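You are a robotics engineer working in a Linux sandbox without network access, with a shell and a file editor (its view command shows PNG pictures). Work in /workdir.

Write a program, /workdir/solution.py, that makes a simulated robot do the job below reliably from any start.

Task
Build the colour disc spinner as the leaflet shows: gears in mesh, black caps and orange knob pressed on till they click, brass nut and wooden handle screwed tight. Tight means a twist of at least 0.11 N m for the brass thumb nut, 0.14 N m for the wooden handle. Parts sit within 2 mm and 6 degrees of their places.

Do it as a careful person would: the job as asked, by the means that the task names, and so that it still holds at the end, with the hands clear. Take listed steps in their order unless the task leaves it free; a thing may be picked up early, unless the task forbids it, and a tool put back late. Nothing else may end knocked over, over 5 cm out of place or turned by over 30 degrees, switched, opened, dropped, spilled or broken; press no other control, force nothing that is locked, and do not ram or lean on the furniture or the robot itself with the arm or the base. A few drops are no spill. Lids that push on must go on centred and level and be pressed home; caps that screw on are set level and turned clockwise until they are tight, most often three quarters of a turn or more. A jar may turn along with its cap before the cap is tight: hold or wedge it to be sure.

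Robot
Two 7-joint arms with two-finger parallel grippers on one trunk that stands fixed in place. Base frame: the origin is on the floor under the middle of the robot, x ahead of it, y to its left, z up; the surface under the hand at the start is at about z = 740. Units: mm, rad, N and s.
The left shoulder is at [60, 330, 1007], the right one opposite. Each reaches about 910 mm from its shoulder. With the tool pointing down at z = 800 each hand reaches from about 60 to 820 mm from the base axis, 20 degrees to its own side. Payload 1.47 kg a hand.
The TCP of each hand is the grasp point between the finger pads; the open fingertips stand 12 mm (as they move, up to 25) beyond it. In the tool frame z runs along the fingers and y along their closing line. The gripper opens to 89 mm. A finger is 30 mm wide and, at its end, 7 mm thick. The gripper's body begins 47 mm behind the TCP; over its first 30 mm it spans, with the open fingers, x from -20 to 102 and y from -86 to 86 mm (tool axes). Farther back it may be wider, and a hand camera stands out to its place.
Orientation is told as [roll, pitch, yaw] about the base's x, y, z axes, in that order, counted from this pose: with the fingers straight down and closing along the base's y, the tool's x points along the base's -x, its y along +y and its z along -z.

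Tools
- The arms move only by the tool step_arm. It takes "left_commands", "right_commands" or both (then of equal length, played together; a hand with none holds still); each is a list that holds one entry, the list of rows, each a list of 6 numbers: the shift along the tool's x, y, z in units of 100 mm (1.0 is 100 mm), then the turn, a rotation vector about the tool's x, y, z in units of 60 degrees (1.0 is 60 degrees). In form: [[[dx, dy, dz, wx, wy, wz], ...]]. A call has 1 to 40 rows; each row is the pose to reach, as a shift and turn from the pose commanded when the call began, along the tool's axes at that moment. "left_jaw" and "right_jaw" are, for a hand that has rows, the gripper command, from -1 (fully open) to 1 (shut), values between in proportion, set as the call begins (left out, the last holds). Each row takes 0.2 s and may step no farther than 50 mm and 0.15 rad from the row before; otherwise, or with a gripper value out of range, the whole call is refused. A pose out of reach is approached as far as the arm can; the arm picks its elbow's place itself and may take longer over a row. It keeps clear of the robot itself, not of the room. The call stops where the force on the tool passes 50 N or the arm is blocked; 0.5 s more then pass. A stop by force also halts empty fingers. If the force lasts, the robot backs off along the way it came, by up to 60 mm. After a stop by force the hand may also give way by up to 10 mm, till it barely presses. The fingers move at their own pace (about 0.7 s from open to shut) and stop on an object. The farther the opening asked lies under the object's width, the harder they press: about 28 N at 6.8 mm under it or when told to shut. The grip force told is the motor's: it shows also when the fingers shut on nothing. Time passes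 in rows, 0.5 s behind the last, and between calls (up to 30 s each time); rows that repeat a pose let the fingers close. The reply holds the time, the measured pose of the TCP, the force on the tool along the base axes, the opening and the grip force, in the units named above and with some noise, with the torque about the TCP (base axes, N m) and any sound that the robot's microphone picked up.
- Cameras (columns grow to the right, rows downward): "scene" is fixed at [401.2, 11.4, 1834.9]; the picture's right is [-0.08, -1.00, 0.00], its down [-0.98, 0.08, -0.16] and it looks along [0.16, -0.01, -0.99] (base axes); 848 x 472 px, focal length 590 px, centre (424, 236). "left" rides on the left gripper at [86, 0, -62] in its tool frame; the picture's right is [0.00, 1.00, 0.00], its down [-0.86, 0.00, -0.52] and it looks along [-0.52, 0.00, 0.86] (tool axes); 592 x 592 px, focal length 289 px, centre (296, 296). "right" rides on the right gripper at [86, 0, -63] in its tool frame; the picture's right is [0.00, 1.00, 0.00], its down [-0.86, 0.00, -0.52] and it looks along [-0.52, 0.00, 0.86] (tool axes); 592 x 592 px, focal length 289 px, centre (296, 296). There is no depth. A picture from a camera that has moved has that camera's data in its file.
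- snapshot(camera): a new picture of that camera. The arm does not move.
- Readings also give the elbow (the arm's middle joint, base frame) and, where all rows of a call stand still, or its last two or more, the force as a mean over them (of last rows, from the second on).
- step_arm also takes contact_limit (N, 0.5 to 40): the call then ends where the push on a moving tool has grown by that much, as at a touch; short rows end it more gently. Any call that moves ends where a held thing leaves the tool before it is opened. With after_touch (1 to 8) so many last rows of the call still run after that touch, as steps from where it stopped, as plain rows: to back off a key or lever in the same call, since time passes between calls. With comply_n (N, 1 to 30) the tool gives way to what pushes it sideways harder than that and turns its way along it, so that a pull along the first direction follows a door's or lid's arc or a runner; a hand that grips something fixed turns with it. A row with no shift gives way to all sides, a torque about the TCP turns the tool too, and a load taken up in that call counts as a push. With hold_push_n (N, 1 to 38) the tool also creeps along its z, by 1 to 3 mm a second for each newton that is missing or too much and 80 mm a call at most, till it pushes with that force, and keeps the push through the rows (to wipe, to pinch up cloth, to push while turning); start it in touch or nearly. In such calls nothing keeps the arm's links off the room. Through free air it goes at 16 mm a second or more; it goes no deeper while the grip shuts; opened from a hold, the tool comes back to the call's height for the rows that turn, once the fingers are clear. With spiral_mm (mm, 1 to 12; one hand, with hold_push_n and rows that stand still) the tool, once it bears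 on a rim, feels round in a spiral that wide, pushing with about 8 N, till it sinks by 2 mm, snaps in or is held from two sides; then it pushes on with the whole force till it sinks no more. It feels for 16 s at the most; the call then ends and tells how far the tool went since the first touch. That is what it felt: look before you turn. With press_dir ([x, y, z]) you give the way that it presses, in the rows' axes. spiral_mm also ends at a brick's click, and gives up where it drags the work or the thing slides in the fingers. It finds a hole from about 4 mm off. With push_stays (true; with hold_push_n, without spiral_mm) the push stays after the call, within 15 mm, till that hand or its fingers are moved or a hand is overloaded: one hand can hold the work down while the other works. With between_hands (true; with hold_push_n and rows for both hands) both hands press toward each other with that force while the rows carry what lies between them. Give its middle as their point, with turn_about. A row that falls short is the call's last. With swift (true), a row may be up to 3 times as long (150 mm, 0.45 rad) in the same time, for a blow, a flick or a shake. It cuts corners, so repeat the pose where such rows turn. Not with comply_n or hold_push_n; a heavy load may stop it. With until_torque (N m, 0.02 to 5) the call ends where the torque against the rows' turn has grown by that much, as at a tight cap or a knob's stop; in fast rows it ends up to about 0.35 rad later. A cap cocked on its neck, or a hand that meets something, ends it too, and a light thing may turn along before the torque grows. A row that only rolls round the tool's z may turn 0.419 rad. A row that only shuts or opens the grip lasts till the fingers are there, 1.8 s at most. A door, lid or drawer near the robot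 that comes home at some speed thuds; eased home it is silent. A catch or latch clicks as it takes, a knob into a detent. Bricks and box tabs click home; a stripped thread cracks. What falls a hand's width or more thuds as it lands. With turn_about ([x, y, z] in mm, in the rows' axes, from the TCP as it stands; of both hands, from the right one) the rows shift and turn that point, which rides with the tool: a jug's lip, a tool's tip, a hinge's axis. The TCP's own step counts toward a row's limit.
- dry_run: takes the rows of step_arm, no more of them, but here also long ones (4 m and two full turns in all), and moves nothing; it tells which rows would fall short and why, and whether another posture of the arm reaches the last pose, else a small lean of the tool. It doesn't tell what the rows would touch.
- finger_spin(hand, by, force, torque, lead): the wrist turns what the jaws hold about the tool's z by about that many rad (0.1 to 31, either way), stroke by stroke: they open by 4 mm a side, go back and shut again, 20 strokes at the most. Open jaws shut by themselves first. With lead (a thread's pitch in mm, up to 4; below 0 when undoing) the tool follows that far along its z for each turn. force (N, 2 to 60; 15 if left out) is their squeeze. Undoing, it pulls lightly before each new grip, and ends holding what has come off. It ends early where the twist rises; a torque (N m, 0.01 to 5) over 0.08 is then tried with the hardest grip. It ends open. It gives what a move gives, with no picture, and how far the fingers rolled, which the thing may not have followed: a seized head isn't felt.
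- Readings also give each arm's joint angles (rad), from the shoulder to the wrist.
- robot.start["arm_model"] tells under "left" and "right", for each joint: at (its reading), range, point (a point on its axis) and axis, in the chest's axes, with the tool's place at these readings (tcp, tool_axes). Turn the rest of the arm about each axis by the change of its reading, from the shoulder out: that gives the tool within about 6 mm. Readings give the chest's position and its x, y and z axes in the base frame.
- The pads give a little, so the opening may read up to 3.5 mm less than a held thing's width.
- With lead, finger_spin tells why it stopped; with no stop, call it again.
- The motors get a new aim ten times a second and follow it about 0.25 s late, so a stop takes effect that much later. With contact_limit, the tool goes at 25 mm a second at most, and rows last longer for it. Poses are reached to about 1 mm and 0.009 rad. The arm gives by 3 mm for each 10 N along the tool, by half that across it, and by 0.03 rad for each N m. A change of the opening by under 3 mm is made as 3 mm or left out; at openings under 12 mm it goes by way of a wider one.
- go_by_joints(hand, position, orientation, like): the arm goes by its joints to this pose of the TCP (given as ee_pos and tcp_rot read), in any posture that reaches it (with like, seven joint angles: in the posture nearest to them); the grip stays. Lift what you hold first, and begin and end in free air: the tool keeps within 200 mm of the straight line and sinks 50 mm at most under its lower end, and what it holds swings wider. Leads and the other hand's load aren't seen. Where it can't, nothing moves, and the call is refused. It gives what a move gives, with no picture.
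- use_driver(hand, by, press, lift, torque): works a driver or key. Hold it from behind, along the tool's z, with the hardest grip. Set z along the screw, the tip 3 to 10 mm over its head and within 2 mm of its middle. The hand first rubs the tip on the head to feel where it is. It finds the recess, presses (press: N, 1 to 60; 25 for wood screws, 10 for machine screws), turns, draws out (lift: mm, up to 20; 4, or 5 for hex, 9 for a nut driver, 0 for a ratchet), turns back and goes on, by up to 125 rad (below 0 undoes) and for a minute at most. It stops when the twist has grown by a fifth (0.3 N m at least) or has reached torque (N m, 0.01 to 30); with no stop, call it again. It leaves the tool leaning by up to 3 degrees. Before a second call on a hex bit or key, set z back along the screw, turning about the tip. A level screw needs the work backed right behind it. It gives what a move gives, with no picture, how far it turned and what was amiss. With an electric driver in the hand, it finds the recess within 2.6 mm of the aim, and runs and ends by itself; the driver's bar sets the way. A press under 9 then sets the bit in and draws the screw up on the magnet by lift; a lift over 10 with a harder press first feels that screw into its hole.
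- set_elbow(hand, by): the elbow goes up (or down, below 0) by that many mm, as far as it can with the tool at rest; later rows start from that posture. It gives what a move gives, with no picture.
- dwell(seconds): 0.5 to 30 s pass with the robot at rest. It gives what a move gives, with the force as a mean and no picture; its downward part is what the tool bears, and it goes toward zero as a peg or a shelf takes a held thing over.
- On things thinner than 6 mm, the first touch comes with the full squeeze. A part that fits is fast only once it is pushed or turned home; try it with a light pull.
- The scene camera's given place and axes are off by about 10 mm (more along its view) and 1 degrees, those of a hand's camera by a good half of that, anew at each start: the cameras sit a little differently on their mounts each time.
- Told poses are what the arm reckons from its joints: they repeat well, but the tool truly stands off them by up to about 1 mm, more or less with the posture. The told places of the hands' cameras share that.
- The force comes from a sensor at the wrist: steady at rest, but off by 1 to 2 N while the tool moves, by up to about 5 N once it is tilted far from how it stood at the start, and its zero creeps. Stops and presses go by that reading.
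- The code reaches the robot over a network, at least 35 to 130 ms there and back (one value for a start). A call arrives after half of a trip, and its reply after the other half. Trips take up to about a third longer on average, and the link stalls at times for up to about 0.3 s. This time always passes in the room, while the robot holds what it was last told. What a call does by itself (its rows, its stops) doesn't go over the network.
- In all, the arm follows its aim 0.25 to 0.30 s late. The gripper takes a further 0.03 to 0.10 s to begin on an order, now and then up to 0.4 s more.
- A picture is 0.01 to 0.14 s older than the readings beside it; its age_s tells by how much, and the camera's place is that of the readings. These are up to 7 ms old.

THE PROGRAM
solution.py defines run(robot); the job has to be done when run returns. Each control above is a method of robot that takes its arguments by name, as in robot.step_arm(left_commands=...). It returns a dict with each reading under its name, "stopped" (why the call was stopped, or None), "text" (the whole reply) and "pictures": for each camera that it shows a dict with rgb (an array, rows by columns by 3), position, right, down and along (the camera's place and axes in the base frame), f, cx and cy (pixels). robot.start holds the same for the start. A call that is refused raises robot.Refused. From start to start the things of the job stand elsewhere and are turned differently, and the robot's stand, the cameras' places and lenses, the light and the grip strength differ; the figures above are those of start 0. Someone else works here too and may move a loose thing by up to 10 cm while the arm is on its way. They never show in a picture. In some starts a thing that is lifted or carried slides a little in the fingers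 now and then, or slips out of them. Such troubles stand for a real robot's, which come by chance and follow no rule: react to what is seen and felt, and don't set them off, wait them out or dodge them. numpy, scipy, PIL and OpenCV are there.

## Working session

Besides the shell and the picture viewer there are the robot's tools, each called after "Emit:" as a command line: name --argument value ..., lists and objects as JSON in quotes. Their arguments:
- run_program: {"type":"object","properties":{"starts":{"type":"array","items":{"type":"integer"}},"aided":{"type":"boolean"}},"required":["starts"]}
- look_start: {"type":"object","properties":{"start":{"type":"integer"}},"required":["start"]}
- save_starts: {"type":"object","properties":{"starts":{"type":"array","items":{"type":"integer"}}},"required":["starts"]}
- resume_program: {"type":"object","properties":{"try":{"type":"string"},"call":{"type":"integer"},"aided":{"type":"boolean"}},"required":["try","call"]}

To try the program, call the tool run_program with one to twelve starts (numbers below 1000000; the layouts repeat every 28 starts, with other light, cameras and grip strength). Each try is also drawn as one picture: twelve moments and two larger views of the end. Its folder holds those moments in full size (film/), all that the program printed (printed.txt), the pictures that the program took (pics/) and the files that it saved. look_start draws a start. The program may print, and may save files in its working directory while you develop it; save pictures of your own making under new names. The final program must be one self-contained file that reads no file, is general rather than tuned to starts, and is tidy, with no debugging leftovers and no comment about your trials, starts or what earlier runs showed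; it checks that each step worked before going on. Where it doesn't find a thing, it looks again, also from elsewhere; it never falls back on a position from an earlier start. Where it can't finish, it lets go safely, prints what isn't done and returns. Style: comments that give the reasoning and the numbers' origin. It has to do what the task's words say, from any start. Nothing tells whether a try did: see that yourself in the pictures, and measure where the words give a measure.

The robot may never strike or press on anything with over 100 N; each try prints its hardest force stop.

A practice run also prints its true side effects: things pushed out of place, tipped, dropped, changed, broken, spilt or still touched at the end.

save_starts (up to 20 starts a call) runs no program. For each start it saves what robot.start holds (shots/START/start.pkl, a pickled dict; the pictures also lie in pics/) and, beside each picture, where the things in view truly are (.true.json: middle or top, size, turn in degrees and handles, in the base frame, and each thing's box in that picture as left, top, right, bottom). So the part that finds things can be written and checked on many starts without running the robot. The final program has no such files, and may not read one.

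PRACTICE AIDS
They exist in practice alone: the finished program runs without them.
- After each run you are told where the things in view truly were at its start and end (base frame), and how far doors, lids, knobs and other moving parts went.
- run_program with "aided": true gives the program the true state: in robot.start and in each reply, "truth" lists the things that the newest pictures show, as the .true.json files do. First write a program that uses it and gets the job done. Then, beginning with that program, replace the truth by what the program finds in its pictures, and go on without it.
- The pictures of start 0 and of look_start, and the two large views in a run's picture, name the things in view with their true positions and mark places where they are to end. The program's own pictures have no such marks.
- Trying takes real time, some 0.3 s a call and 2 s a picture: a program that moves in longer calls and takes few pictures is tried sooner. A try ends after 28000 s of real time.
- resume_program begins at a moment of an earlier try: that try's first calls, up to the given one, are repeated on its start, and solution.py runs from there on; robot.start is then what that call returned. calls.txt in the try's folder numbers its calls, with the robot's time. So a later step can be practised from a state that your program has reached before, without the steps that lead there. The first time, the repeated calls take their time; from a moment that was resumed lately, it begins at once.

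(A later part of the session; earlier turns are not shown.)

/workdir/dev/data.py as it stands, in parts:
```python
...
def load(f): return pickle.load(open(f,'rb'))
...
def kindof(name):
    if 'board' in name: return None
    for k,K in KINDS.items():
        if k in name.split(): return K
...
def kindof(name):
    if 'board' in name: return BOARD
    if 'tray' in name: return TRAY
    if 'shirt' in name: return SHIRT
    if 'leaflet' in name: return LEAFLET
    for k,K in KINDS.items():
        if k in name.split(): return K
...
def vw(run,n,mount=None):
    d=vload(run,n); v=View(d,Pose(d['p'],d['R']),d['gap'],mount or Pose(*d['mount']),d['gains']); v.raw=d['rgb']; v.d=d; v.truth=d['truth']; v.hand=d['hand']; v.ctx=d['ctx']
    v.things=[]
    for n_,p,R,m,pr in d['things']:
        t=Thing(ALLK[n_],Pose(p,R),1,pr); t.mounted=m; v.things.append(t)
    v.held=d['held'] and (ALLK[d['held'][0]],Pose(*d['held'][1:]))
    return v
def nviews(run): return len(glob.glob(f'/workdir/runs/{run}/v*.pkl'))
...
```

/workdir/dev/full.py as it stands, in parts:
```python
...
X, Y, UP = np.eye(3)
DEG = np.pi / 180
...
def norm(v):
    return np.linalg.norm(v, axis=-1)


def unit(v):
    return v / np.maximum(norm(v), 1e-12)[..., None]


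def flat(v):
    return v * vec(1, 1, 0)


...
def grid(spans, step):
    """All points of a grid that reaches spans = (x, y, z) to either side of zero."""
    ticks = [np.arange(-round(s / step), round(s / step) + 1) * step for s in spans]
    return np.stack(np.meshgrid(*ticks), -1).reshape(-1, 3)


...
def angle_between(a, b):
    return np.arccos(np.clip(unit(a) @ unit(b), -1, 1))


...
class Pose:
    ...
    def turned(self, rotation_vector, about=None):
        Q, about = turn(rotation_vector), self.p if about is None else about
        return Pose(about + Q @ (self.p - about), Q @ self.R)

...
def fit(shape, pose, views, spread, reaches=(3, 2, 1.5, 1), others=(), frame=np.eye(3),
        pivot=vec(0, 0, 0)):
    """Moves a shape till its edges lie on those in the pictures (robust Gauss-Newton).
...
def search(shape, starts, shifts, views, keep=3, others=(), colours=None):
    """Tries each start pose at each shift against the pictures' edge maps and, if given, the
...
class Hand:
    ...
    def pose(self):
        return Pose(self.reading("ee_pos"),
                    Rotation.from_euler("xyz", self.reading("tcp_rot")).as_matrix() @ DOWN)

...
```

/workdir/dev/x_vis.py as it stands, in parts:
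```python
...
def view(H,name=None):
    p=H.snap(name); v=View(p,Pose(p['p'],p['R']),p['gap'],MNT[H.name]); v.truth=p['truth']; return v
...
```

Emit:
run_program --starts '[4,6,13,15,16,17,18,20,21]' --aided true

```text
start 4: the program ran to its end; ended at 1576 s after 674 calls; force stops 0; side effects: none; picture: runs/022_start4/film.png
truly, at the start (base frame, mm): spinner base middle [647.0, 15.0, 793.0], turned 14.0 degrees; short white spacer middle [784.0, 309.0, 750.0], turned 71.0 degrees; short white spacer middle [627.0, 265.0, 761.0], turned -135.0 degrees; tall grey spacer middle [669.0, 180.0, 766.0], turned 45.0 degrees; yellow double gear middle [754.0, 218.0, 771.0], turned 102.0 degrees; green pinion middle [573.0, 455.0, 760.0], turned -175.0 degrees; red crank gear middle [686.0, 389.0, 767.0], turned -96.0 degrees; rainbow disc middle [731.0, -269.0, 763.0], turned -161.0 degrees; black axle cap middle [560.0, -354.0, 747.0], turned -23.0 degrees; black axle cap middle [578.0, -234.0, 763.0], turned -83.0 degrees; orange crank knob middle [621.0, -274.0, 764.0], turned -176.0 degrees; brass thumb nut middle [533.0, -300.0, 747.0], turned -94.0 degrees; wooden handle middle [801.0, -415.0, 753.0], turned -84.0 degrees; gear parts board middle [664.0, 288.0, 748.0], turned -88.0 degrees; disc parts board middle [680.0, -288.0, 748.0], turned -90.0 degrees
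truly, at the end (base frame, mm): spinner base middle [371.0, 0.0, 793.0], turned 89.0 degrees; yellow double gear middle [371.0, 28.0, 787.0], turned 17.0 degrees; green pinion middle [373.0, 82.0, 803.0], turned -102.0 degrees; red crank gear middle [369.0, -35.0, 793.0], turned 178.0 degrees; rainbow disc middle [373.0, 82.0, 827.0], turned -102.0 degrees; black axle cap middle [370.0, -35.0, 810.0], turned 24.0 degrees; black axle cap middle [371.0, 28.0, 810.0], turned -5.0 degrees; orange crank knob middle [401.0, -36.0, 805.0], turned 23.0 degrees; brass thumb nut middle [373.0, 82.0, 843.0], turned 33.0 degrees; wooden handle middle [368.0, -122.0, 800.0], turned -112.0 degrees; blue cloth middle [661.0, -530.0, 765.0], its own corners [[783.0, -527.0, 745.0], [676.0, -567.0, 745.0], [542.0, -563.0, 759.0], [673.0, -538.0, 793.0]], 20% lying open; gear parts board middle [644.0, 289.0, 748.0], turned -89.0 degrees; grey tray middle [685.0, -557.0, 752.0], turned 180.0 degrees; orange t-shirt middle [695.0, 555.0, 746.0], its own corners (two of the hem, then the upper outer ends) [[861.0, 679.0, 742.0], [528.0, 679.0, 742.0], [626.0, 576.0, 745.0], [763.0, 572.0, 745.0]], the middle of its top edge [695.0, 655.0, 746.0], 49% lying open; disc parts board middle [680.0, -288.0, 748.0], turned -90.0 degrees
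wooden handle on the stud: the right hand was stopped on its way: stopped in row 24 (right hand): the held thing left the tool; the commanded pose is now the measured one
yellow double gear on the middle axle: it slipped out of the fingers
green pinion on the long axle: it has slid in the fingers
red crank gear on the first axle: it has slid in the fingers
orange knob on the crank pin: it doesn't look as expected from over the grasp
orange knob on the crank pin: it isn't at [ 620. -274.  764.]
orange knob on the crank pin: it has slid in the fingers
The spinner is built.

start 6: the program ran to its end; ended at 1160 s after 479 calls; force stops 0; side effects: none; picture: runs/022_start6/film.png
truly, at the start (base frame, mm): spinner base middle [602.0, -141.0, 793.0], turned 13.0 degrees; short white spacer middle [544.0, 281.0, 745.0], turned -18.0 degrees; short white spacer middle [566.0, 204.0, 750.0], turned 119.0 degrees; tall grey spacer middle [644.0, 296.0, 766.0], turned 107.0 degrees; yellow double gear middle [692.0, 96.0, 771.0], turned -62.0 degrees; green pinion middle [503.0, 81.0, 755.0], turned 75.0 degrees; red crank gear middle [743.0, 264.0, 767.0], turned -37.0 degrees; rainbow disc middle [714.0, -349.0, 763.0], turned -89.0 degrees; black axle cap middle [526.0, -313.0, 747.0], turned -114.0 degrees; black axle cap middle [568.0, -399.0, 763.0], turned 142.0 degrees; orange crank knob middle [577.0, -459.0, 764.0], turned 122.0 degrees; brass thumb nut middle [689.0, -484.0, 763.0], turned 97.0 degrees; wooden handle middle [550.0, -501.0, 753.0], turned -154.0 degrees; gear parts board middle [686.0, 193.0, 748.0], turned -90.0 degrees
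truly, at the end (base frame, mm): spinner base middle [343.0, -2.0, 793.0], turned 90.0 degrees; yellow double gear middle [343.0, 26.0, 787.0], turned -59.0 degrees; green pinion middle [343.0, 80.0, 803.0], turned 151.0 degrees; red crank gear middle [343.0, -37.0, 793.0], turned -8.0 degrees; rainbow disc middle [343.0, 80.0, 827.0], turned -119.0 degrees; black axle cap middle [343.0, -37.0, 810.0], turned -130.0 degrees; black axle cap middle [343.0, 26.0, 810.0], turned -139.0 degrees; orange crank knob middle [312.0, -33.0, 805.0], turned 26.0 degrees; brass thumb nut middle [343.0, 80.0, 843.0], turned -110.0 degrees; wooden handle middle [343.0, -124.0, 800.0], turned 69.0 degrees; disc parts board middle [677.0, -389.0, 748.0], turned -89.0 degrees; blue cloth middle [661.0, -612.0, 766.0], its own corners [[783.0, -605.0, 745.0], [677.0, -648.0, 745.0], [541.0, -641.0, 764.0], [673.0, -618.0, 792.0]], 20% lying open; orange t-shirt middle [695.0, 455.0, 746.0], its own corners (two of the hem, then the upper outer ends) [[861.0, 579.0, 742.0], [528.0, 579.0, 742.0], [626.0, 476.0, 745.0], [763.0, 472.0, 745.0]], the middle of its top edge [695.0, 555.0, 746.0], 49% lying open; grey tray middle [686.0, -637.0, 752.0], turned -178.0 degrees
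tall grey spacer on the first axle: it isn't at [567. 204. 750.]
short white spacer on the long axle: it has slid in the fingers
The spinner is built.

start 13: the program ran to its end; ended at 1176 s after 517 calls; force stops 0; side effects: none; picture: runs/022_start13/film.png
truly, at the start (base frame, mm): spinner base middle [622.0, 86.0, 793.0], turned 11.0 degrees; short white spacer middle [616.0, 346.0, 761.0], turned 22.0 degrees; short white spacer middle [556.0, 327.0, 750.0], turned 89.0 degrees; tall grey spacer middle [593.0, 391.0, 766.0], turned 91.0 degrees; yellow double gear middle [728.0, 281.0, 771.0], turned -91.0 degrees; green pinion middle [618.0, 267.0, 787.0], turned -91.0 degrees; red crank gear middle [751.0, 393.0, 767.0], turned -1.0 degrees; rainbow disc middle [709.0, -173.0, 763.0], turned 4.0 degrees; black axle cap middle [606.0, -149.0, 763.0], turned 45.0 degrees; black axle cap middle [581.0, -190.0, 763.0], turned 178.0 degrees; orange crank knob middle [794.0, -282.0, 764.0], turned -155.0 degrees; brass thumb nut middle [614.0, -300.0, 763.0], turned -61.0 degrees; wooden handle middle [677.0, -269.0, 769.0], turned -14.0 degrees; disc parts board middle [685.0, -198.0, 748.0], turned -87.0 degrees; gear parts board middle [678.0, 341.0, 748.0], turned -91.0 degrees
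truly, at the end (base frame, mm): spinner base middle [370.0, -1.0, 793.0], turned 90.0 degrees; yellow double gear middle [371.0, 27.0, 787.0], turned -84.0 degrees; green pinion middle [370.0, 82.0, 803.0], turned -127.0 degrees; red crank gear middle [370.0, -36.0, 793.0], turned -10.0 degrees; rainbow disc middle [370.0, 81.0, 827.0], turned 143.0 degrees; black axle cap middle [370.0, 27.0, 810.0], turned 93.0 degrees; black axle cap middle [370.0, -36.0, 810.0], turned -113.0 degrees; orange crank knob middle [339.0, -31.0, 805.0], turned 42.0 degrees; brass thumb nut middle [371.0, 82.0, 843.0], turned 152.0 degrees; wooden handle middle [370.0, -123.0, 800.0], turned -26.0 degrees; blue cloth middle [661.0, -458.0, 766.0], its own corners [[783.0, -455.0, 745.0], [675.0, -495.0, 745.0], [540.0, -485.0, 764.0], [673.0, -465.0, 792.0]], 20% lying open; grey tray middle [685.0, -485.0, 752.0], turned -180.0 degrees; gear parts board middle [678.0, 341.0, 748.0], turned -91.0 degrees; orange t-shirt middle [695.0, 605.0, 746.0], its own corners (two of the hem, then the upper outer ends) [[861.0, 729.0, 742.0], [528.0, 729.0, 742.0], [626.0, 626.0, 745.0], [763.0, 622.0, 745.0]], the middle of its top edge [695.0, 705.0, 746.0], 49% lying open
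wooden handle on the stud: the right hand was stopped on its way: stopped in row 29 (right hand): the held thing left the tool; the commanded pose is now the measured one
tall grey spacer on the first axle: the left hand was stopped on its way: stopped in row 16 (left hand): the held thing left the tool; the commanded pose is now the measured one
rainbow disc on the long axle: the fingers shut to 0 mm instead of 32 mm
rainbow disc on the long axle: it isn't at [ 709. -174.  763.]
brass nut on the long axle: it has slid in the fingers
The spinner is built.

start 15: the program ran to its end; ended at 1317 s after 584 calls; force stops 0; side effects: none; picture: runs/022_start15/film.png
truly, at the start (base frame, mm): spinner base middle [632.0, 71.0, 793.0], turned 4.0 degrees; short white spacer middle [579.0, 205.0, 761.0], turned -96.0 degrees; short white spacer middle [816.0, 364.0, 745.0], turned 169.0 degrees; tall grey spacer middle [556.0, 401.0, 750.0], turned -117.0 degrees; yellow double gear middle [722.0, 217.0, 771.0], turned -91.0 degrees; green pinion middle [607.0, 262.0, 787.0], turned 96.0 degrees; red crank gear middle [720.0, 332.0, 767.0], turned -91.0 degrees; rainbow disc middle [720.0, -248.0, 763.0], turned -90.0 degrees; black axle cap middle [661.0, -138.0, 749.0], turned 85.0 degrees; black axle cap middle [688.0, -343.0, 763.0], turned -179.0 degrees; orange crank knob middle [581.0, -318.0, 764.0], turned 95.0 degrees; brass thumb nut middle [773.0, -374.0, 763.0], turned -88.0 degrees; wooden handle middle [563.0, -138.0, 753.0], turned -65.0 degrees; disc parts board middle [680.0, -288.0, 748.0], turned -90.0 degrees; gear parts board middle [674.0, 278.0, 748.0], turned -91.0 degrees
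truly, at the end (base frame, mm): spinner base middle [369.0, -2.0, 793.0], turned 90.0 degrees; yellow double gear middle [369.0, 26.0, 787.0], turned -140.0 degrees; green pinion middle [370.0, 80.0, 803.0], turned 34.0 degrees; red crank gear middle [369.0, -37.0, 793.0], turned -177.0 degrees; rainbow disc middle [370.0, 80.0, 827.0], turned -57.0 degrees; black axle cap middle [369.0, -37.0, 810.0], turned 74.0 degrees; black axle cap middle [369.0, 26.0, 810.0], turned 129.0 degrees; orange crank knob middle [401.0, -36.0, 805.0], turned -171.0 degrees; brass thumb nut middle [370.0, 81.0, 843.0], turned 77.0 degrees; wooden handle middle [368.0, -124.0, 800.0], turned -170.0 degrees; blue cloth middle [661.0, -508.0, 766.0], its own corners [[783.0, -505.0, 745.0], [676.0, -545.0, 745.0], [540.0, -535.0, 764.0], [673.0, -515.0, 792.0]], 20% lying open; grey tray middle [685.0, -535.0, 752.0], turned -180.0 degrees; orange t-shirt middle [695.0, 555.0, 746.0], its own corners (two of the hem, then the upper outer ends) [[861.0, 679.0, 742.0], [528.0, 679.0, 742.0], [626.0, 576.0, 745.0], [763.0, 572.0, 745.0]], the middle of its top edge [695.0, 655.0, 746.0], 49% lying open; disc parts board middle [680.0, -288.0, 748.0], turned -90.0 degrees; gear parts board middle [674.0, 278.0, 748.0], turned -91.0 degrees
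tall grey spacer on the first axle: the left hand was stopped on its way: stopped in row 16 (left hand): the held thing left the tool; the commanded pose is now the measured one
tall grey spacer on the first axle: it doesn't look as expected from over the grasp
tall grey spacer on the first axle: it isn't at [325. 261. 750.]
short white spacer on the middle axle: the left hand was stopped on its way: stopped in row 9 (left hand): the held thing left the tool; the commanded pose is now the measured one
short white spacer on the long axle: the left hand finds no free way to [369. 255. 800.]
black cap on the middle axle: it has slid in the fingers
The spinner is built.

start 16: the program ran to its end; ended at 1217 s after 503 calls; force stops 0; side effects: none; picture: runs/022_start16/film.png
truly, at the start (base frame, mm): spinner base middle [652.0, -148.0, 793.0], turned 171.0 degrees; short white spacer middle [642.0, 253.0, 761.0], turned -36.0 degrees; short white spacer middle [657.0, 161.0, 761.0], turned -54.0 degrees; tall grey spacer middle [588.0, 256.0, 766.0], turned 115.0 degrees; yellow double gear middle [746.0, 82.0, 771.0], turned 56.0 degrees; green pinion middle [589.0, 137.0, 787.0], turned 105.0 degrees; red crank gear middle [778.0, 245.0, 767.0], turned -173.0 degrees; rainbow disc middle [692.0, -321.0, 763.0], turned -95.0 degrees; black axle cap middle [813.0, -360.0, 749.0], turned -59.0 degrees; black axle cap middle [599.0, -277.0, 763.0], turned 99.0 degrees; orange crank knob middle [783.0, -399.0, 764.0], turned -131.0 degrees; brass thumb nut middle [645.0, -483.0, 763.0], turned 46.0 degrees; wooden handle middle [737.0, -434.0, 769.0], turned 9.0 degrees; gear parts board middle [684.0, 186.0, 748.0], turned -95.0 degrees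; blue cloth middle [661.0, -608.0, 766.0], its own corners [[783.0, -605.0, 745.0], [676.0, -645.0, 745.0], [540.0, -635.0, 764.0], [673.0, -615.0, 792.0]], 20% lying open
truly, at the end (base frame, mm): spinner base middle [371.0, -1.0, 793.0], turned 89.0 degrees; yellow double gear middle [371.0, 27.0, 787.0], turned -49.0 degrees; green pinion middle [372.0, 81.0, 803.0], turned 61.0 degrees; red crank gear middle [370.0, -36.0, 793.0], turned -179.0 degrees; rainbow disc middle [373.0, 81.0, 827.0], turned -118.0 degrees; black axle cap middle [371.0, 27.0, 810.0], turned -179.0 degrees; black axle cap middle [370.0, -36.0, 810.0], turned 165.0 degrees; orange crank knob middle [402.0, -36.0, 805.0], turned 69.0 degrees; brass thumb nut middle [372.0, 81.0, 843.0], turned 71.0 degrees; wooden handle middle [368.0, -123.0, 800.0], turned -58.0 degrees; disc parts board middle [676.0, -385.0, 748.0], turned -87.0 degrees; blue cloth middle [661.0, -608.0, 766.0], its own corners [[783.0, -605.0, 745.0], [676.0, -645.0, 745.0], [540.0, -635.0, 764.0], [673.0, -615.0, 792.0]], 20% lying open; orange t-shirt middle [695.0, 455.0, 746.0], its own corners (two of the hem, then the upper outer ends) [[861.0, 579.0, 742.0], [528.0, 579.0, 742.0], [626.0, 476.0, 745.0], [763.0, 472.0, 745.0]], the middle of its top edge [695.0, 555.0, 746.0], 49% lying open; grey tray middle [685.0, -635.0, 752.0], turned -180.0 degrees
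short white spacer on the long axle: it catches 38 mm over its place
short white spacer on the long axle: it catches 46 mm over its place
orange knob on the crank pin: it has slid in the fingers
orange knob on the crank pin: it has slid in the fingers
orange knob on the crank pin: it has slid in the fingers
orange knob on the crank pin: it has slid in the fingers
The spinner is built.

start 17: the program ran to its end; ended at 1001 s after 395 calls; force stops 0; side effects: none; picture: runs/022_start17/film.png
truly, at the start (base frame, mm): spinner base middle [655.0, 84.0, 793.0], turned -160.0 degrees; short white spacer middle [653.0, 433.0, 761.0], turned -118.0 degrees; short white spacer middle [669.0, 383.0, 761.0], turned 99.0 degrees; tall grey spacer middle [628.0, 350.0, 766.0], turned -126.0 degrees; yellow double gear middle [715.0, 268.0, 771.0], turned 57.0 degrees; green pinion middle [599.0, 420.0, 787.0], turned -47.0 degrees; red crank gear middle [791.0, 410.0, 767.0], turned 125.0 degrees; rainbow disc middle [711.0, -189.0, 763.0], turned -85.0 degrees; black axle cap middle [757.0, -333.0, 763.0], turned 142.0 degrees; black axle cap middle [571.0, -201.0, 763.0], turned 122.0 degrees; orange crank knob middle [572.0, -268.0, 764.0], turned -29.0 degrees; brass thumb nut middle [620.0, -217.0, 763.0], turned 61.0 degrees; wooden handle middle [668.0, -328.0, 769.0], turned 165.0 degrees; disc parts board middle [675.0, -232.0, 748.0], turned -85.0 degrees; gear parts board middle [693.0, 335.0, 748.0], turned -86.0 degrees
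truly, at the end (base frame, mm): spinner base middle [369.0, -2.0, 793.0], turned 90.0 degrees; yellow double gear middle [369.0, 26.0, 787.0], turned 81.0 degrees; green pinion middle [370.0, 80.0, 803.0], turned -165.0 degrees; red crank gear middle [369.0, -37.0, 793.0], turned 179.0 degrees; rainbow disc middle [370.0, 80.0, 827.0], turned -75.0 degrees; black axle cap middle [369.0, -37.0, 810.0], turned -142.0 degrees; orange crank knob middle [401.0, -38.0, 805.0], turned 144.0 degrees; brass thumb nut middle [369.0, 80.0, 843.0], turned 82.0 degrees; wooden handle middle [369.0, -124.0, 800.0], turned 103.0 degrees; blue cloth middle [661.0, -459.0, 766.0], its own corners [[783.0, -455.0, 745.0], [675.0, -495.0, 745.0], [540.0, -485.0, 764.0], [673.0, -465.0, 792.0]], 20% lying open; grey tray middle [685.0, -485.0, 752.0], turned 180.0 degrees; gear parts board middle [693.0, 335.0, 748.0], turned -86.0 degrees; orange t-shirt middle [695.0, 605.0, 746.0], its own corners (two of the hem, then the upper outer ends) [[861.0, 729.0, 742.0], [529.0, 729.0, 742.0], [626.0, 626.0, 745.0], [764.0, 621.0, 745.0]], the middle of its top edge [695.0, 705.0, 746.0], 49% lying open; disc parts board middle [675.0, -232.0, 748.0], turned -85.0 degrees
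wooden handle on the stud: it doesn't look as expected from over the grasp
wooden handle on the stud: it isn't at [ 669. -329.  769.]
red crank gear on the first axle: the left hand finds no free way to [371. 266. 806.]
The spinner is built.

start 18: the program ran to its end; ended at 965 s after 395 calls; force stops 0; side effects: none; picture: runs/022_start18/film.png
truly, at the start (base frame, mm): spinner base middle [659.0, 50.0, 793.0], turned -114.0 degrees; short white spacer middle [582.0, 445.0, 761.0], turned -75.0 degrees; short white spacer middle [530.0, 371.0, 745.0], turned 152.0 degrees; tall grey spacer middle [653.0, 314.0, 766.0], turned -159.0 degrees; yellow double gear middle [730.0, 278.0, 771.0], turned -90.0 degrees; green pinion middle [506.0, 275.0, 756.0], turned 89.0 degrees; red crank gear middle [705.0, 423.0, 767.0], turned 113.0 degrees; rainbow disc middle [720.0, -198.0, 763.0], turned -90.0 degrees; black axle cap middle [584.0, -250.0, 763.0], turned -74.0 degrees; black axle cap middle [768.0, -327.0, 763.0], turned -146.0 degrees; orange crank knob middle [588.0, -207.0, 764.0], turned -23.0 degrees; brass thumb nut middle [600.0, -322.0, 763.0], turned 35.0 degrees; wooden handle middle [640.0, -200.0, 769.0], turned 150.0 degrees; disc parts board middle [680.0, -238.0, 748.0], turned -90.0 degrees
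truly, at the end (base frame, mm): spinner base middle [370.0, -1.0, 793.0], turned 90.0 degrees; yellow double gear middle [370.0, 27.0, 787.0], turned -114.0 degrees; green pinion middle [371.0, 82.0, 803.0], turned -136.0 degrees; red crank gear middle [370.0, -36.0, 793.0], turned -176.0 degrees; rainbow disc middle [371.0, 81.0, 827.0], turned 44.0 degrees; black axle cap middle [370.0, -36.0, 810.0], turned 37.0 degrees; orange crank knob middle [402.0, -34.0, 805.0], turned -111.0 degrees; brass thumb nut middle [370.0, 82.0, 843.0], turned 105.0 degrees; wooden handle middle [370.0, -123.0, 800.0], turned -36.0 degrees; blue cloth middle [661.0, -459.0, 766.0], its own corners [[783.0, -455.0, 745.0], [675.0, -495.0, 745.0], [540.0, -485.0, 764.0], [673.0, -465.0, 792.0]], 20% lying open; grey tray middle [685.0, -485.0, 752.0], turned 180.0 degrees; gear parts board middle [680.0, 338.0, 748.0], turned -90.0 degrees; orange t-shirt middle [695.0, 605.0, 746.0], its own corners (two of the hem, then the upper outer ends) [[861.0, 729.0, 742.0], [529.0, 729.0, 742.0], [626.0, 626.0, 745.0], [764.0, 621.0, 745.0]], the middle of its top edge [695.0, 705.0, 746.0], 49% lying open; disc parts board middle [680.0, -238.0, 748.0], turned -90.0 degrees
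rainbow disc on the long axle: it isn't at [ 719. -198.  763.]
The spinner is built.

start 20: the program ran to its end; ended at 1231 s after 510 calls; force stops 0; side effects: none; picture: runs/022_start20/film.png
truly, at the start (base frame, mm): spinner base middle [549.0, -50.0, 793.0], turned -101.0 degrees; short white spacer middle [581.0, 379.0, 745.0], turned -144.0 degrees; short white spacer middle [484.0, 178.0, 745.0], turned -3.0 degrees; tall grey spacer middle [486.0, 333.0, 750.0], turned 72.0 degrees; yellow double gear middle [680.0, 178.0, 771.0], turned -90.0 degrees; green pinion middle [548.0, 247.0, 787.0], turned -70.0 degrees; red crank gear middle [664.0, 314.0, 767.0], turned -64.0 degrees; rainbow disc middle [707.0, -285.0, 763.0], turned -90.0 degrees; black axle cap middle [672.0, -376.0, 763.0], turned -162.0 degrees; black axle cap middle [609.0, -363.0, 763.0], turned 80.0 degrees; orange crank knob middle [476.0, -374.0, 748.0], turned -20.0 degrees; brass thumb nut middle [592.0, -440.0, 763.0], turned -50.0 degrees; wooden handle middle [724.0, -410.0, 769.0], turned 93.0 degrees; disc parts board middle [630.0, -338.0, 748.0], turned -90.0 degrees; blue cloth middle [611.0, -558.0, 766.0], its own corners [[733.0, -555.0, 745.0], [626.0, -595.0, 745.0], [490.0, -585.0, 764.0], [623.0, -565.0, 792.0]], 20% lying open; gear parts board middle [630.0, 238.0, 748.0], turned -90.0 degrees
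truly, at the end (base frame, mm): spinner base middle [370.0, 1.0, 793.0], turned 90.0 degrees; yellow double gear middle [370.0, 29.0, 787.0], turned -71.0 degrees; green pinion middle [370.0, 84.0, 803.0], turned -124.0 degrees; red crank gear middle [370.0, -34.0, 793.0], turned -3.0 degrees; rainbow disc middle [371.0, 84.0, 827.0], turned -35.0 degrees; black axle cap middle [370.0, 29.0, 810.0], turned 76.0 degrees; black axle cap middle [369.0, -34.0, 810.0], turned 146.0 degrees; orange crank knob middle [338.0, -32.0, 805.0], turned 129.0 degrees; brass thumb nut middle [370.0, 84.0, 843.0], turned -36.0 degrees; wooden handle middle [369.0, -121.0, 800.0], turned -36.0 degrees; blue cloth middle [611.0, -558.0, 766.0], its own corners [[733.0, -555.0, 745.0], [626.0, -595.0, 745.0], [490.0, -585.0, 764.0], [623.0, -565.0, 792.0]], 20% lying open; orange t-shirt middle [645.0, 505.0, 746.0], its own corners (two of the hem, then the upper outer ends) [[811.0, 629.0, 742.0], [478.0, 629.0, 742.0], [576.0, 526.0, 745.0], [713.0, 522.0, 745.0]], the middle of its top edge [645.0, 605.0, 746.0], 49% lying open; disc parts board middle [630.0, -338.0, 748.0], turned -90.0 degrees; grey tray middle [635.0, -585.0, 752.0], turned -180.0 degrees; gear parts board middle [630.0, 238.0, 748.0], turned -90.0 degrees
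base: the right hand was stopped on its way: stopped in row 1 (right hand): the held thing left the tool; the commanded pose is now the measured one
wooden handle on the stud: it doesn't look as expected from over the grasp
wooden handle on the stud: it isn't at [ 724. -411.  769.]
tall grey spacer on the first axle: it has slid in the fingers
short white spacer on the long axle: the left hand was stopped on its way: stopped in row 7 (left hand): the held thing left the tool; the commanded pose is now the measured one
black cap on the middle axle: it has slid in the fingers
The spinner is built.

start 21: the program ran to its end; ended at 993 s after 385 calls; force stops 0; side effects: none; picture: runs/022_start21/film.png
truly, at the start (base frame, mm): spinner base middle [544.0, -48.0, 793.0], turned -54.0 degrees; short white spacer middle [545.0, 340.0, 761.0], turned 85.0 degrees; short white spacer middle [526.0, 290.0, 761.0], turned -154.0 degrees; tall grey spacer middle [607.0, 382.0, 750.0], turned 16.0 degrees; yellow double gear middle [680.0, 178.0, 771.0], turned -90.0 degrees; green pinion middle [543.0, 154.0, 787.0], turned -22.0 degrees; red crank gear middle [715.0, 327.0, 767.0], turned 50.0 degrees; rainbow disc middle [707.0, -295.0, 763.0], turned -98.0 degrees; black axle cap middle [558.0, -404.0, 763.0], turned -64.0 degrees; black axle cap middle [620.0, -377.0, 763.0], turned -168.0 degrees; orange crank knob middle [540.0, -301.0, 764.0], turned -45.0 degrees; brass thumb nut middle [691.0, -419.0, 763.0], turned -165.0 degrees; wooden handle middle [847.0, -426.0, 753.0], turned 155.0 degrees; disc parts board middle [630.0, -338.0, 748.0], turned -90.0 degrees; gear parts board middle [630.0, 238.0, 748.0], turned -90.0 degrees
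truly, at the end (base frame, mm): spinner base middle [368.0, -2.0, 793.0], turned 90.0 degrees; short white spacer middle [368.0, 80.0, 767.0], turned 72.0 degrees; yellow double gear middle [368.0, 26.0, 787.0], turned -101.0 degrees; green pinion middle [368.0, 80.0, 803.0], turned -4.0 degrees; red crank gear middle [369.0, -37.0, 793.0], turned -2.0 degrees; rainbow disc middle [367.0, 80.0, 827.0], turned -4.0 degrees; black axle cap middle [369.0, -37.0, 810.0], turned 18.0 degrees; orange crank knob middle [337.0, -36.0, 805.0], turned 42.0 degrees; brass thumb nut middle [368.0, 80.0, 843.0], turned -102.0 degrees; wooden handle middle [369.0, -124.0, 800.0], turned -161.0 degrees; blue cloth middle [611.0, -558.0, 766.0], its own corners [[733.0, -555.0, 745.0], [626.0, -595.0, 745.0], [490.0, -585.0, 764.0], [623.0, -565.0, 792.0]], 20% lying open; disc parts board middle [630.0, -338.0, 748.0], turned -90.0 degrees; orange t-shirt middle [645.0, 505.0, 746.0], its own corners (two of the hem, then the upper outer ends) [[811.0, 629.0, 742.0], [478.0, 629.0, 742.0], [576.0, 526.0, 745.0], [713.0, 522.0, 745.0]], the middle of its top edge [645.0, 605.0, 746.0], 49% lying open; grey tray middle [635.0, -585.0, 752.0], turned -180.0 degrees; gear parts board middle [630.0, 238.0, 748.0], turned -90.0 degrees
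The spinner is built.
```

```bash
cd /workdir; W=230 dev/lg 022_start16 | sed -n '/white spacer on the long/,/yellow double gear on/p;/orange knob on the/,/rainbow disc on/p' | grep -v "^.\{15\}inspect"
```

```text
[ 328.4 #132] attempt =========== short white spacer on the long axle
[ 328.4 #132] inspect short white spacer [656.05 160.06 760.72] tilt 0 az -112 yaw 0.0 s=0.51
[ 336.5 #136]   -> inspect short white spacer [656.51 160.8  761.02] tilt 0 az 128 yaw -0.0 s=0.41| true d=[-0.49 -0.2   0.02] tilt 0 yaw -54.0 foot 756.0 cpu 0.5
[ 336.5 #136] take left [656.48 160.84 782.83] off-vertical 0 grip [ 0.    0.   26.82] slant [ 0.  0. -1.] lean None cost 3.5 gap 34
[ 346.6 #142] aim_at yaw 144 grip [-0.1   0.   26.88] [0. 0.] 180.0 pin [369.77  81.27 845.32]
[ 350.0 #144]   -> aim_at grip [-2.25 -0.02 29.13] [-3.15 -0.19] -180.0 pin [368.87  81.59 845.38] base yaw 89.55| true d=[-2.35  1.21 -2.73] tilt 0 yaw -61.0 foot 858.0 cpu 0.2
[ 352.5 #146] slide_on to 777.4
[ 372.4 #155]   !! slide_on it catches 38 mm over its place
[ 373.6 #156] aim_at yaw 120 grip [-2.25 -0.02 29.13] [-3.15 -0.19] -180.0 pin [368.87  81.59 845.38]
[ 375.4 #158]   -> aim_at grip [-2.25 -0.01 29.14] [-3.13 -0.19] -180.0 pin [369.72  81.23 845.65] base yaw 89.42| true d=[-1.02  2.11 -2.46] tilt 3 yaw -85.0 foot 861.0 cpu 0.2
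[ 377.3 #160] slide_on to 775.3
[ 397.2 #169]   !! slide_on it catches 46 mm over its place
[ 398.4 #170] stage {}
[ 408.1 #174] inspect short white spacer [370.59 259.61 742.94] tilt 0 az -26 yaw 79.9 s=0.41
[ 415.0 #178]   -> inspect short white spacer [370.3  257.45 745.  ] tilt 0 az 25 yaw -0.0 s=0.64| true d=[ 0.3   0.45 -0.  ] tilt 0 yaw -126.0 foot 740.0 cpu 0.4
[ 415.0 #178] take left [370.4  257.5  766.82] off-vertical 0 grip [ 0.    0.   26.82] slant [ 0.  0. -1.] lean None cost 3.5 gap 34
[ 423.3 #184] aim_at yaw 168 grip [ 0.21  0.   26.9 ] [0. 0.] 180.0 pin [369.72  81.23 845.65]
[ 426.4 #186]   -> aim_at grip [ 0.14 -0.   26.82] [-0.02  0.  ] 180.0 pin [369.98  80.78 845.41] base yaw 89.44| true d=[-0.49 -0.02 -0.62] tilt 0 yaw -168.0 foot 860.0 cpu 0.2
[ 428.3 #188] slide_on to 777.8
[ 434.6 #189]   -> slide_on underside [370.32  80.83 776.08] above -1.7 cpu 0.0
[ 437.4 #191] confirm fast True
[ 439.1 #193]   -> refit_mounted short white spacer d=[0.05 0.07 0.42] yaw 167.7->167.7 s=0.74 | true d=[-0.79  0.85 -0.63] tilt 0 yaw -165.0 foot 762.0 cpu 0.0
[ 439.1 #193] attempt =========== yellow double gear on the middle axle
[ 766.5 #357] attempt =========== orange knob on the crank pin
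[ 766.5 #357] inspect orange knob [ 781.77 -398.66  763.85] tilt 90 az 139 yaw 49.0 s=0.65
[ 779.0 #362]   -> inspect orange knob [ 783.2  -398.62  764.13] tilt 90 az 139 yaw 49.1 s=0.72| true d=[0.2  0.38 0.13] tilt 90 yaw -131.0 foot 756.0 cpu 1.1
[ 779.0 #362] take right [ 779.42 -395.36  785.63] off-vertical 10 grip [-15.95   0.    24.64] slant [ 0.98  0.   -0.17] lean -70 cost 12.8 gap 30
[ 788.8 #368] stage {}
[ 799.4 #372] inspect orange knob [ 370.73 -260.05  755.71] tilt 10 az 100 yaw -80.0 s=0.72
[ 811.2 #378]   -> inspect orange knob [ 371.22 -262.67  755.29] tilt 0 az -4 yaw -0.0 s=0.61| true d=[0.22 0.33 0.29] tilt 0 yaw -169.0 foot 740.0 cpu 0.4
[ 811.2 #378] take right [ 371.29 -262.67  768.82] off-vertical 0 grip [ 0.    0.   28.52] slant [ 0.  0. -1.] lean None cost 0.5 gap 30
[ 822.8 #384] aim_at yaw 180 grip [ 0.22  0.   28.61] [0. 0.] 180.0 pin [401.03 -36.91 803.91]
[ 827.3 #386]   !! aim_at it has slid in the fingers
[ 828.6 #387] stage {}
[ 841.2 #391] inspect orange knob [ 370.82 -259.7   757.99] tilt 0 az -22 yaw -79.8 s=0.61
[ 848.1 #395]   -> inspect orange knob [ 371.   -261.38  755.23] tilt 0 az 32 yaw 0.0 s=0.63| true d=[-0.   -0.38  0.23] tilt 0 yaw -73.0 foot 740.0 cpu 0.4
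[ 848.1 #395] take right [ 371.02 -261.36  768.75] off-vertical 0 grip [ 0.    0.   28.52] slant [ 0.  0. -1.] lean None cost 0.5 gap 30
[ 861.3 #401] aim_at yaw 180 grip [ 0.38  0.   28.17] [0. 0.] 180.0 pin [401.03 -36.91 803.91]
[ 866.0 #403]   !! aim_at it has slid in the fingers
[ 867.1 #404] stage {}
[ 879.7 #408] inspect orange knob [ 370.25 -259.93  758.25] tilt 0 az 113 yaw -80.2 s=0.63
[ 886.6 #412]   -> inspect orange knob [ 370.24 -261.3   755.27] tilt 0 az 54 yaw 0.0 s=0.63| true d=[ 0.24 -0.3   0.27] tilt 0 yaw -3.0 foot 740.0 cpu 0.4
[ 886.6 #412] take right [ 370.27 -261.26  768.79] off-vertical 0 grip [ 0.    0.   28.52] slant [ 0.  0. -1.] lean None cost 0.5 gap 30
[ 900.6 #418] aim_at yaw 180 grip [ 0.39  0.   29.03] [0. 0.] 180.0 pin [401.03 -36.91 803.91]
[ 906.3 #420]   !! aim_at it has slid in the fingers
[ 907.6 #421] stage {}
[ 920.0 #425] inspect orange knob [ 369.69 -260.24  758.11] tilt 0 az 14 yaw -80.3 s=0.63
[ 926.8 #429]   -> inspect orange knob [ 370.17 -261.59  755.29] tilt 0 az 54 yaw 0.0 s=0.63| true d=[0.17 0.41 0.29] tilt 0 yaw 36.0 foot 740.0 cpu 0.4
[ 926.8 #429] take right [ 370.21 -261.54  768.82] off-vertical 0 grip [ 0.    0.   28.52] slant [ 0.  0. -1.] lean None cost 0.5 gap 30
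[ 941.6 #435] aim_at yaw 180 grip [-0.36  0.   28.91] [0. 0.] 180.0 pin [401.03 -36.91 803.91]
[ 947.4 #437]   !! aim_at it has slid in the fingers
[ 948.7 #438] stage {}
[ 961.0 #442] inspect orange knob [ 371.19 -259.97  758.15] tilt 0 az 42 yaw -80.1 s=0.63
[ 967.9 #446]   -> inspect orange knob [ 371.26 -261.82  755.31] tilt 0 az 30 yaw 0.0 s=0.62| true d=[-0.74  0.18  0.31] tilt 0 yaw 76.0 foot 740.0 cpu 0.4
[ 967.9 #446] take right [ 371.29 -261.8   768.83] off-vertical 0 grip [ 0.    0.   28.52] slant [ 0.  0. -1.] lean None cost 0.5 gap 30
[ 981.1 #452] aim_at yaw 204 grip [-0.02  0.   28.79] [0. 0.] 180.0 pin [401.03 -36.91 803.91]
[ 985.7 #454]   -> refit_mounted red crank gear d=[-0.   -0.25 -0.  ] yaw -0.3->-0.2 s=0.83 | true d=[-0.25  0.26 -0.87] tilt 0 yaw 180.0 foot 782.0 cpu 0.1
[ 985.7 #454]   -> aim_at grip [ 0.04 -0.03 28.86] [-0.01  0.  ] 180.0 pin [400.76 -37.1  804.12] base yaw 89.20| true d=[-0.23 -0.14  0.04] tilt 0 yaw 70.0 foot 828.0 cpu 0.5
[ 988.0 #456] slide_on to 790.5
[ 990.5 #457]   -> slide_on underside [401.03 -36.45 790.74] above 0.2 cpu 0.0
[ 997.4 #461] confirm fast True
[ 997.4 #461] attempt =========== rainbow disc on the long axle
```

```bash
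cd /workdir && cat > tmp/grip.py <<'EOF'
from data import *
class HH: pass
def cases():
    out=[]
    for run in sum((runs(p) for p in ('019','020','021','022')),[]):
        for i in range(nviews(run)):
            d=load(f'/workdir/runs/{run}/v{i:03d}.pkl')
            if d['ctx']=='aim_at': out.append((run,i))
    return out
def truth_of(v):
    K,g=v.held; c=v.tool@g@K.middle
    q=[q for q in v.truth if kindof(q['name']) is K]
    if not q: return None
    q=min(q,key=lambda q:norm(c-q['centre']))
    return (np.array(q['centre'])-c)@v.tool.R, q['tilt']
def both(v):
    kind,grip=v.held; view=v
    held, pivot, closing = view.tool @ grip, UP * (kind.grip_to - 4), view.tool.R[:, 1]
    centre = held @ pivot
    across = unit(np.cross(closing, centre - view.camera.p))
    frame = np.c_[across, closing, np.cross(across, closing)]
    def best(starts, spread):
        return max((fit(kind.shape, pose, [view], spread, (2, 1.5, 1), (), frame, pivot) for pose in starts), key=lambda f: f.score)
    spins = [held.turned(held.axis * a * DEG) for a in ((0, -3, 3) if kind.period else (0,))]
    free = 0.05 if kind.period else 1e-3
    still = best(spins, [1, 0.2, 0.02, free, 0.004, free])
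    starts = [pose.turned(closing * a * DEG, centre) for a in (0, -4, 4, -8, 8, -13, 13, -19, 19) for pose in spins]
    found = search(kind.shape, starts, grid((14, 0, 12), 1) @ frame.T, [view], 4)
    slid = best(found, [2, 0.2, 2, 0.03, 0.03, 0.03])
    return still,slid,(still.pose@pivot-centre)@view.tool.R,(slid.pose@pivot-centre)@view.tool.R
def one(c):
    v=vw(*c); t=truth_of(v); still,slid,a,b=both(v)
    return (c,v.held[0].name,t,still.score,slid.score,a,b,angle_between(slid.pose.axis,UP)/DEG)
if __name__=='__main__':
    from multiprocessing import Pool
    cv2.setNumThreads(1)
    with Pool(2) as p: R=p.map(one,cases())
    pickle.dump(R,open('/workdir/tmp/grip.pkl','wb'))
    for c,name,t,s0,s1,a,b,tl in R:
        steady=norm(a)<1.3 and s0>.7*s1
        if not steady or t and (norm(t[0])>2.2 or min(t[1],180-t[1])>2): print(c,name[:12],'true',t and (t[0].round(1),t[1]),f'still {s0:.2f}',a.round(1),f'slid {s1:.2f}',b.round(1),round(tl),'STEADY'*steady)
    print(len(R))
EOF
time dev/py tmp/grip.py
```

```text
Traceback (most recent call last):
  File "/workdir/tmp/grip.py", line 41, in <module>
    if not steady or t and (norm(t[0])>2.2 or min(t[1],180-t[1])>2): print(c,name[:12],'true',t and (t[0].round(1),t[1]),f'still {s0:.2f}',a.round(1),f'slid {s1:.2f}',b.round(1),round(tl),'STEADY'*steady)
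                                                                                                                                                                                            ~~~~~~~~^~~~~~~
TypeError: can't multiply sequence by non-int of type 'numpy.bool'

real	0m17.482s
user	0m30.684s
sys	0m1.879s
```

```bash
cd /workdir && sed -i "s/'STEADY'\*steady/'STEADY'*bool(steady)/" tmp/grip.py && dev/py tmp/grip.py
```

```text
('019_start0', 87) green pinion true (array([ 0.5, -0. ,  4.5]), 0) still 0.19 [0.2 0.1 0.2] slid 0.56 [-1.4 -0.   5.9] 0 
('019_start3', 30) tall grey sp true (array([ 0.1,  0.7, -0. ]), 0) still 0.47 [ 0.2 -0.1  0.2] slid 0.70 [-2.3  0.1  2.8] 1 
('019_start3', 49) yellow doubl true (array([0.3, 0.1, 1.4]), 0) still 0.46 [ 0.6 -0.   0.6] slid 0.76 [-0.6  0.   2.7] 0 
('019_start9', 97) rainbow disc true (array([1.1, 0.7, 0. ]), 0) still 0.59 [0.5 0.1 0.5] slid 0.85 [1.  0.  0.2] 0 
('019_start12', 92) orange knob true (array([ 0.4, -0.3, -0.5]), 1) still 0.44 [-0.1 -0.  -0.1] slid 0.64 [ 3.6  0.  -3. ] 4 
('019_start14', 71) red crank ge true (array([1.3, 0.1, 3.7]), 0) still 0.15 [ 0.  -0.   0.1] slid 0.78 [-0.   0.   5.7] 1 
('019_start14', 91) orange knob true (array([ 0.2,  0.6, -2.1]), 0) still 0.12 [ 0.1 -0.   0.1] slid 0.60 [ 2.6 -0.  -3.4] 3 
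('020_start8', 51) short white  true (array([-0.1, -0.3, -1.9]), 0) still 0.13 [-0.6  0.  -0.5] slid 0.61 [-1.3 -0.  -0.8] 0 
('020_start11', 30) tall grey sp true (array([ 0.8,  0.7, -0.6]), 1) still 0.46 [ 0. -0.  0.] slid 0.70 [-2.5  0.   2.3] 0 
('021_start2', 139) rainbow disc true (array([-0.1,  1.3,  4.4]), 0) still 0.21 [0.3 0.1 0.3] slid 0.81 [ 0.2 -0.   4.1] 0 
('021_start4', 49) tall grey sp true (array([ 0.6,  0.8, 11. ]), 0) still 0.13 [ 0.1 -0.   0.1] slid 0.75 [-1.3 -0.  12.9] 1 
('021_start10', 25) wooden handl true (array([ 0.9, -0.8,  2.9]), 0) still 0.27 [ 0.4 -0.   0.6] slid 0.56 [6.2 0.  0.7] 4 
('021_start19', 25) wooden handl true (array([-1. ,  0.4,  3. ]), 0) still 0.53 [0.7 0.  0.9] slid 0.56 [ 5.4  0.  -0.1] 4 STEADY
('021_start19', 30) tall grey sp true (array([ 0.7,  0.4, -2.7]), 0) still 0.17 [-0.6 -0.  -0.8] slid 0.74 [-2.3 -0.  -0.3] 0 
('021_start19', 120) brass nut true (array([0. , 0.7, 4. ]), 0) still 0.11 [-0.2 -0.  -0.2] slid 0.63 [-1.3  0.   5.1] 1 
('021_start22', 71) short white  true (array([ 0.4, -0.6,  0.1]), 0) still 0.46 [ 0.3 -0.   0.3] slid 0.68 [-2.4  0.1  3.1] 1 
('021_start25', 30) tall grey sp true (array([-0.3, -0.5, -0.1]), 0) still 0.48 [-0.  0. -0.] slid 0.71 [-2.3  0.   2. ] 1 
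('021_start25', 31) tall grey sp true (array([ 2.5, -0.6, -2.1]), 1) still 0.76 [-0.1  0.  -0.1] slid 0.78 [ 0.1  0.  -0.3] 1 STEADY
('022_start4', 121) green pinion true (array([1.8, 0. , 4.7]), 1) still 0.21 [-0.   0.1 -0. ] slid 0.54 [-0.4  0.   5.4] 1 
('022_start4', 130) red crank ge true (array([1.4, 0.4, 6.1]), 1) still 0.12 [ 0.2 -0.   0.3] slid 0.81 [0.4 0.  7.4] 1 
('022_start4', 168) orange knob true (array([ 0.1, -1. ,  0.6]), 0) still 0.34 [ 0.1 -0.   0.2] slid 0.55 [ 4.2  0.1 -2.8] 4 
('022_start6', 64) short white  true (array([-1.2, -0.6, -1.1]), 9) still 0.24 [-0.4  0.  -0.4] slid 0.49 [-3.3  0.   1.3] 4 
('022_start13', 137) brass nut true (array([ 0. , -0.2,  2.2]), 0) still 0.38 [0.5 0.  0.6] slid 0.57 [-1.5  0.   3.1] 1 
('022_start15', 132) black cap true (array([-0.3,  0.5,  5.5]), 0) still 0.08 [-0.1 -0.  -0.1] slid 0.67 [0.  0.1 5.1] 0 
('022_start15', 143) orange knob true (array([-0.3,  0.4,  0.6]), 0) still 0.35 [ 0.1 -0.   0.2] slid 0.59 [ 2.4  0.1 -1.9] 2 
('022_start16', 40) short white  true (array([ 0.2, -0.5, -0.5]), 0) still 0.45 [-0.2  0.  -0.2] slid 0.68 [-2.5 -0.   2.3] 3 
('022_start16', 41) short white  true (array([ 2.2,  0.2, -2.6]), 3) still 0.67 [0. 0. 0.] slid 0.68 [ 0.4 -0.  -0.4] 0 STEADY
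('022_start16', 88) orange knob true (array([ 0.4,  0.2, -0.3]), 0) still 0.39 [0.1 0.  0.1] slid 0.62 [ 3.2 -0.  -2.5] 3 
('022_start16', 92) orange knob true (array([ 0.6,  0.3, -0.2]), 0) still 0.42 [-0.1  0.  -0.1] slid 0.61 [ 3.3 -0.  -2.5] 3 
('022_start16', 96) orange knob true (array([-0.3,  0.4, -0. ]), 0) still 0.43 [0. 0. 0.] slid 0.67 [ 3.1 -0.  -2.5] 3 
('022_start16', 100) orange knob true (array([ 0.5, -0. , -0.3]), 1) still 0.41 [0.2 0.  0.3] slid 0.65 [ 3.3 -0.1 -2.5] 3 
('022_start18', 74) orange knob true (array([0.5, 0.3, 0.5]), 0) still 0.42 [0.  0.1 0. ] slid 0.66 [ 3.   0.1 -1.7] 3 
('022_start20', 65) tall grey sp true (array([0.1, 0. , 0.1]), 180) still 0.36 [0.1 0.  0.2] slid 0.54 [-2.8 -0.1  2.4] 1 
('022_start20', 119) black cap true (array([ 0.4, -0.3,  4.7]), 0) still 0.10 [0.4 0.  0.3] slid 0.67 [0.7 0.  4.6] 1 
326
```

```bash
cd /workdir && cat > tmp/grip2.py <<'EOF'
from grip import *
def new(v):
    kind,grip=v.held; view=v
    held, pivot, closing = view.tool @ grip, UP * (kind.grip_to - 4), view.tool.R[:, 1]
    centre = held @ pivot
    sight = unit(centre - view.camera.p)
    across = unit(np.cross(closing, sight))
    frame = np.c_[across, closing, np.cross(across, closing)]
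    spins = [held.turned(held.axis * a * DEG) for a in ((0, -3, 3) if kind.period else (0,))]
    free = 0.05 if kind.period else 1e-3
    found = search(kind.shape, spins, grid((16, 3, 0), 0.7)[:, :2] @ [UP, sight], [view], 3)
    r = max((fit(kind.shape, pose, [view], [2, 0.2, 2, free, 0.004, free], (2, 1.5, 1), (), frame, pivot) for pose in spins + found), key=lambda f: f.score)
    raw = r.pose @ pivot - centre
    d = raw @ across
    side = unit(flat(across)); dx = np.clip(d * across @ side, -.5, .5)
    sh = dx * side + UP * (d - dx * across @ side) / across[2] + closing * (raw @ closing)
    return r, sh @ view.tool.R, raw @ view.tool.R
def one(c):
    v=vw(*c); t=truth_of(v); r,a,raw=new(v)
    return (c,v.held[0].name,t,r.score,a,raw,r.pose.tilt/DEG)
from multiprocessing import Pool
cv2.setNumThreads(1)
with Pool(2) as p: R=p.map(one,cases())
O=load('/workdir/tmp/grip.pkl')
E=[];E0=[]
for (c,name,t,s,a,raw,tl),o in zip(R,O):
    if t is None: continue
    steady=norm(o[5])<1.3 and o[3]>.7*o[4]
    if norm(t[0])<2.2: E.append(a-t[0]); E0.append((o[5] if steady else o[6])-t[0])
    if s<.45 or norm(a)>1.5 or (norm(t[0])>2.2 or min(t[1],180-t[1])>2): print(c,name[:12],'true',(t[0].round(1),t[1]),f's {s:.2f}',a.round(1),raw.round(1),round(tl,1))
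print(np.mean(E,0),np.std(E,0),np.mean(E0,0),np.std(E0,0))
for K in set(r[1] for r in R): print(K,np.mean([r[5] for r in R if r[1]==K and norm(r[4])<1.5],0),np.std([r[5] for r in R if r[1]==K and norm(r[4])<1.5],0))
EOF
PYTHONPATH=tmp dev/py tmp/grip2.py
```

```text
Traceback (most recent call last):
  File "/workdir/tmp/grip2.py", line 1, in <module>
    from grip import *
  File "/workdir/tmp/grip.py", line 1, in <module>
    from data import *
  File "/workdir/dev/data.py", line 4, in <module>
    from full import *
  File "/workdir/dev/full.py", line 4, in <module>
    import cv2
ModuleNotFoundError: No module named 'cv2'
```

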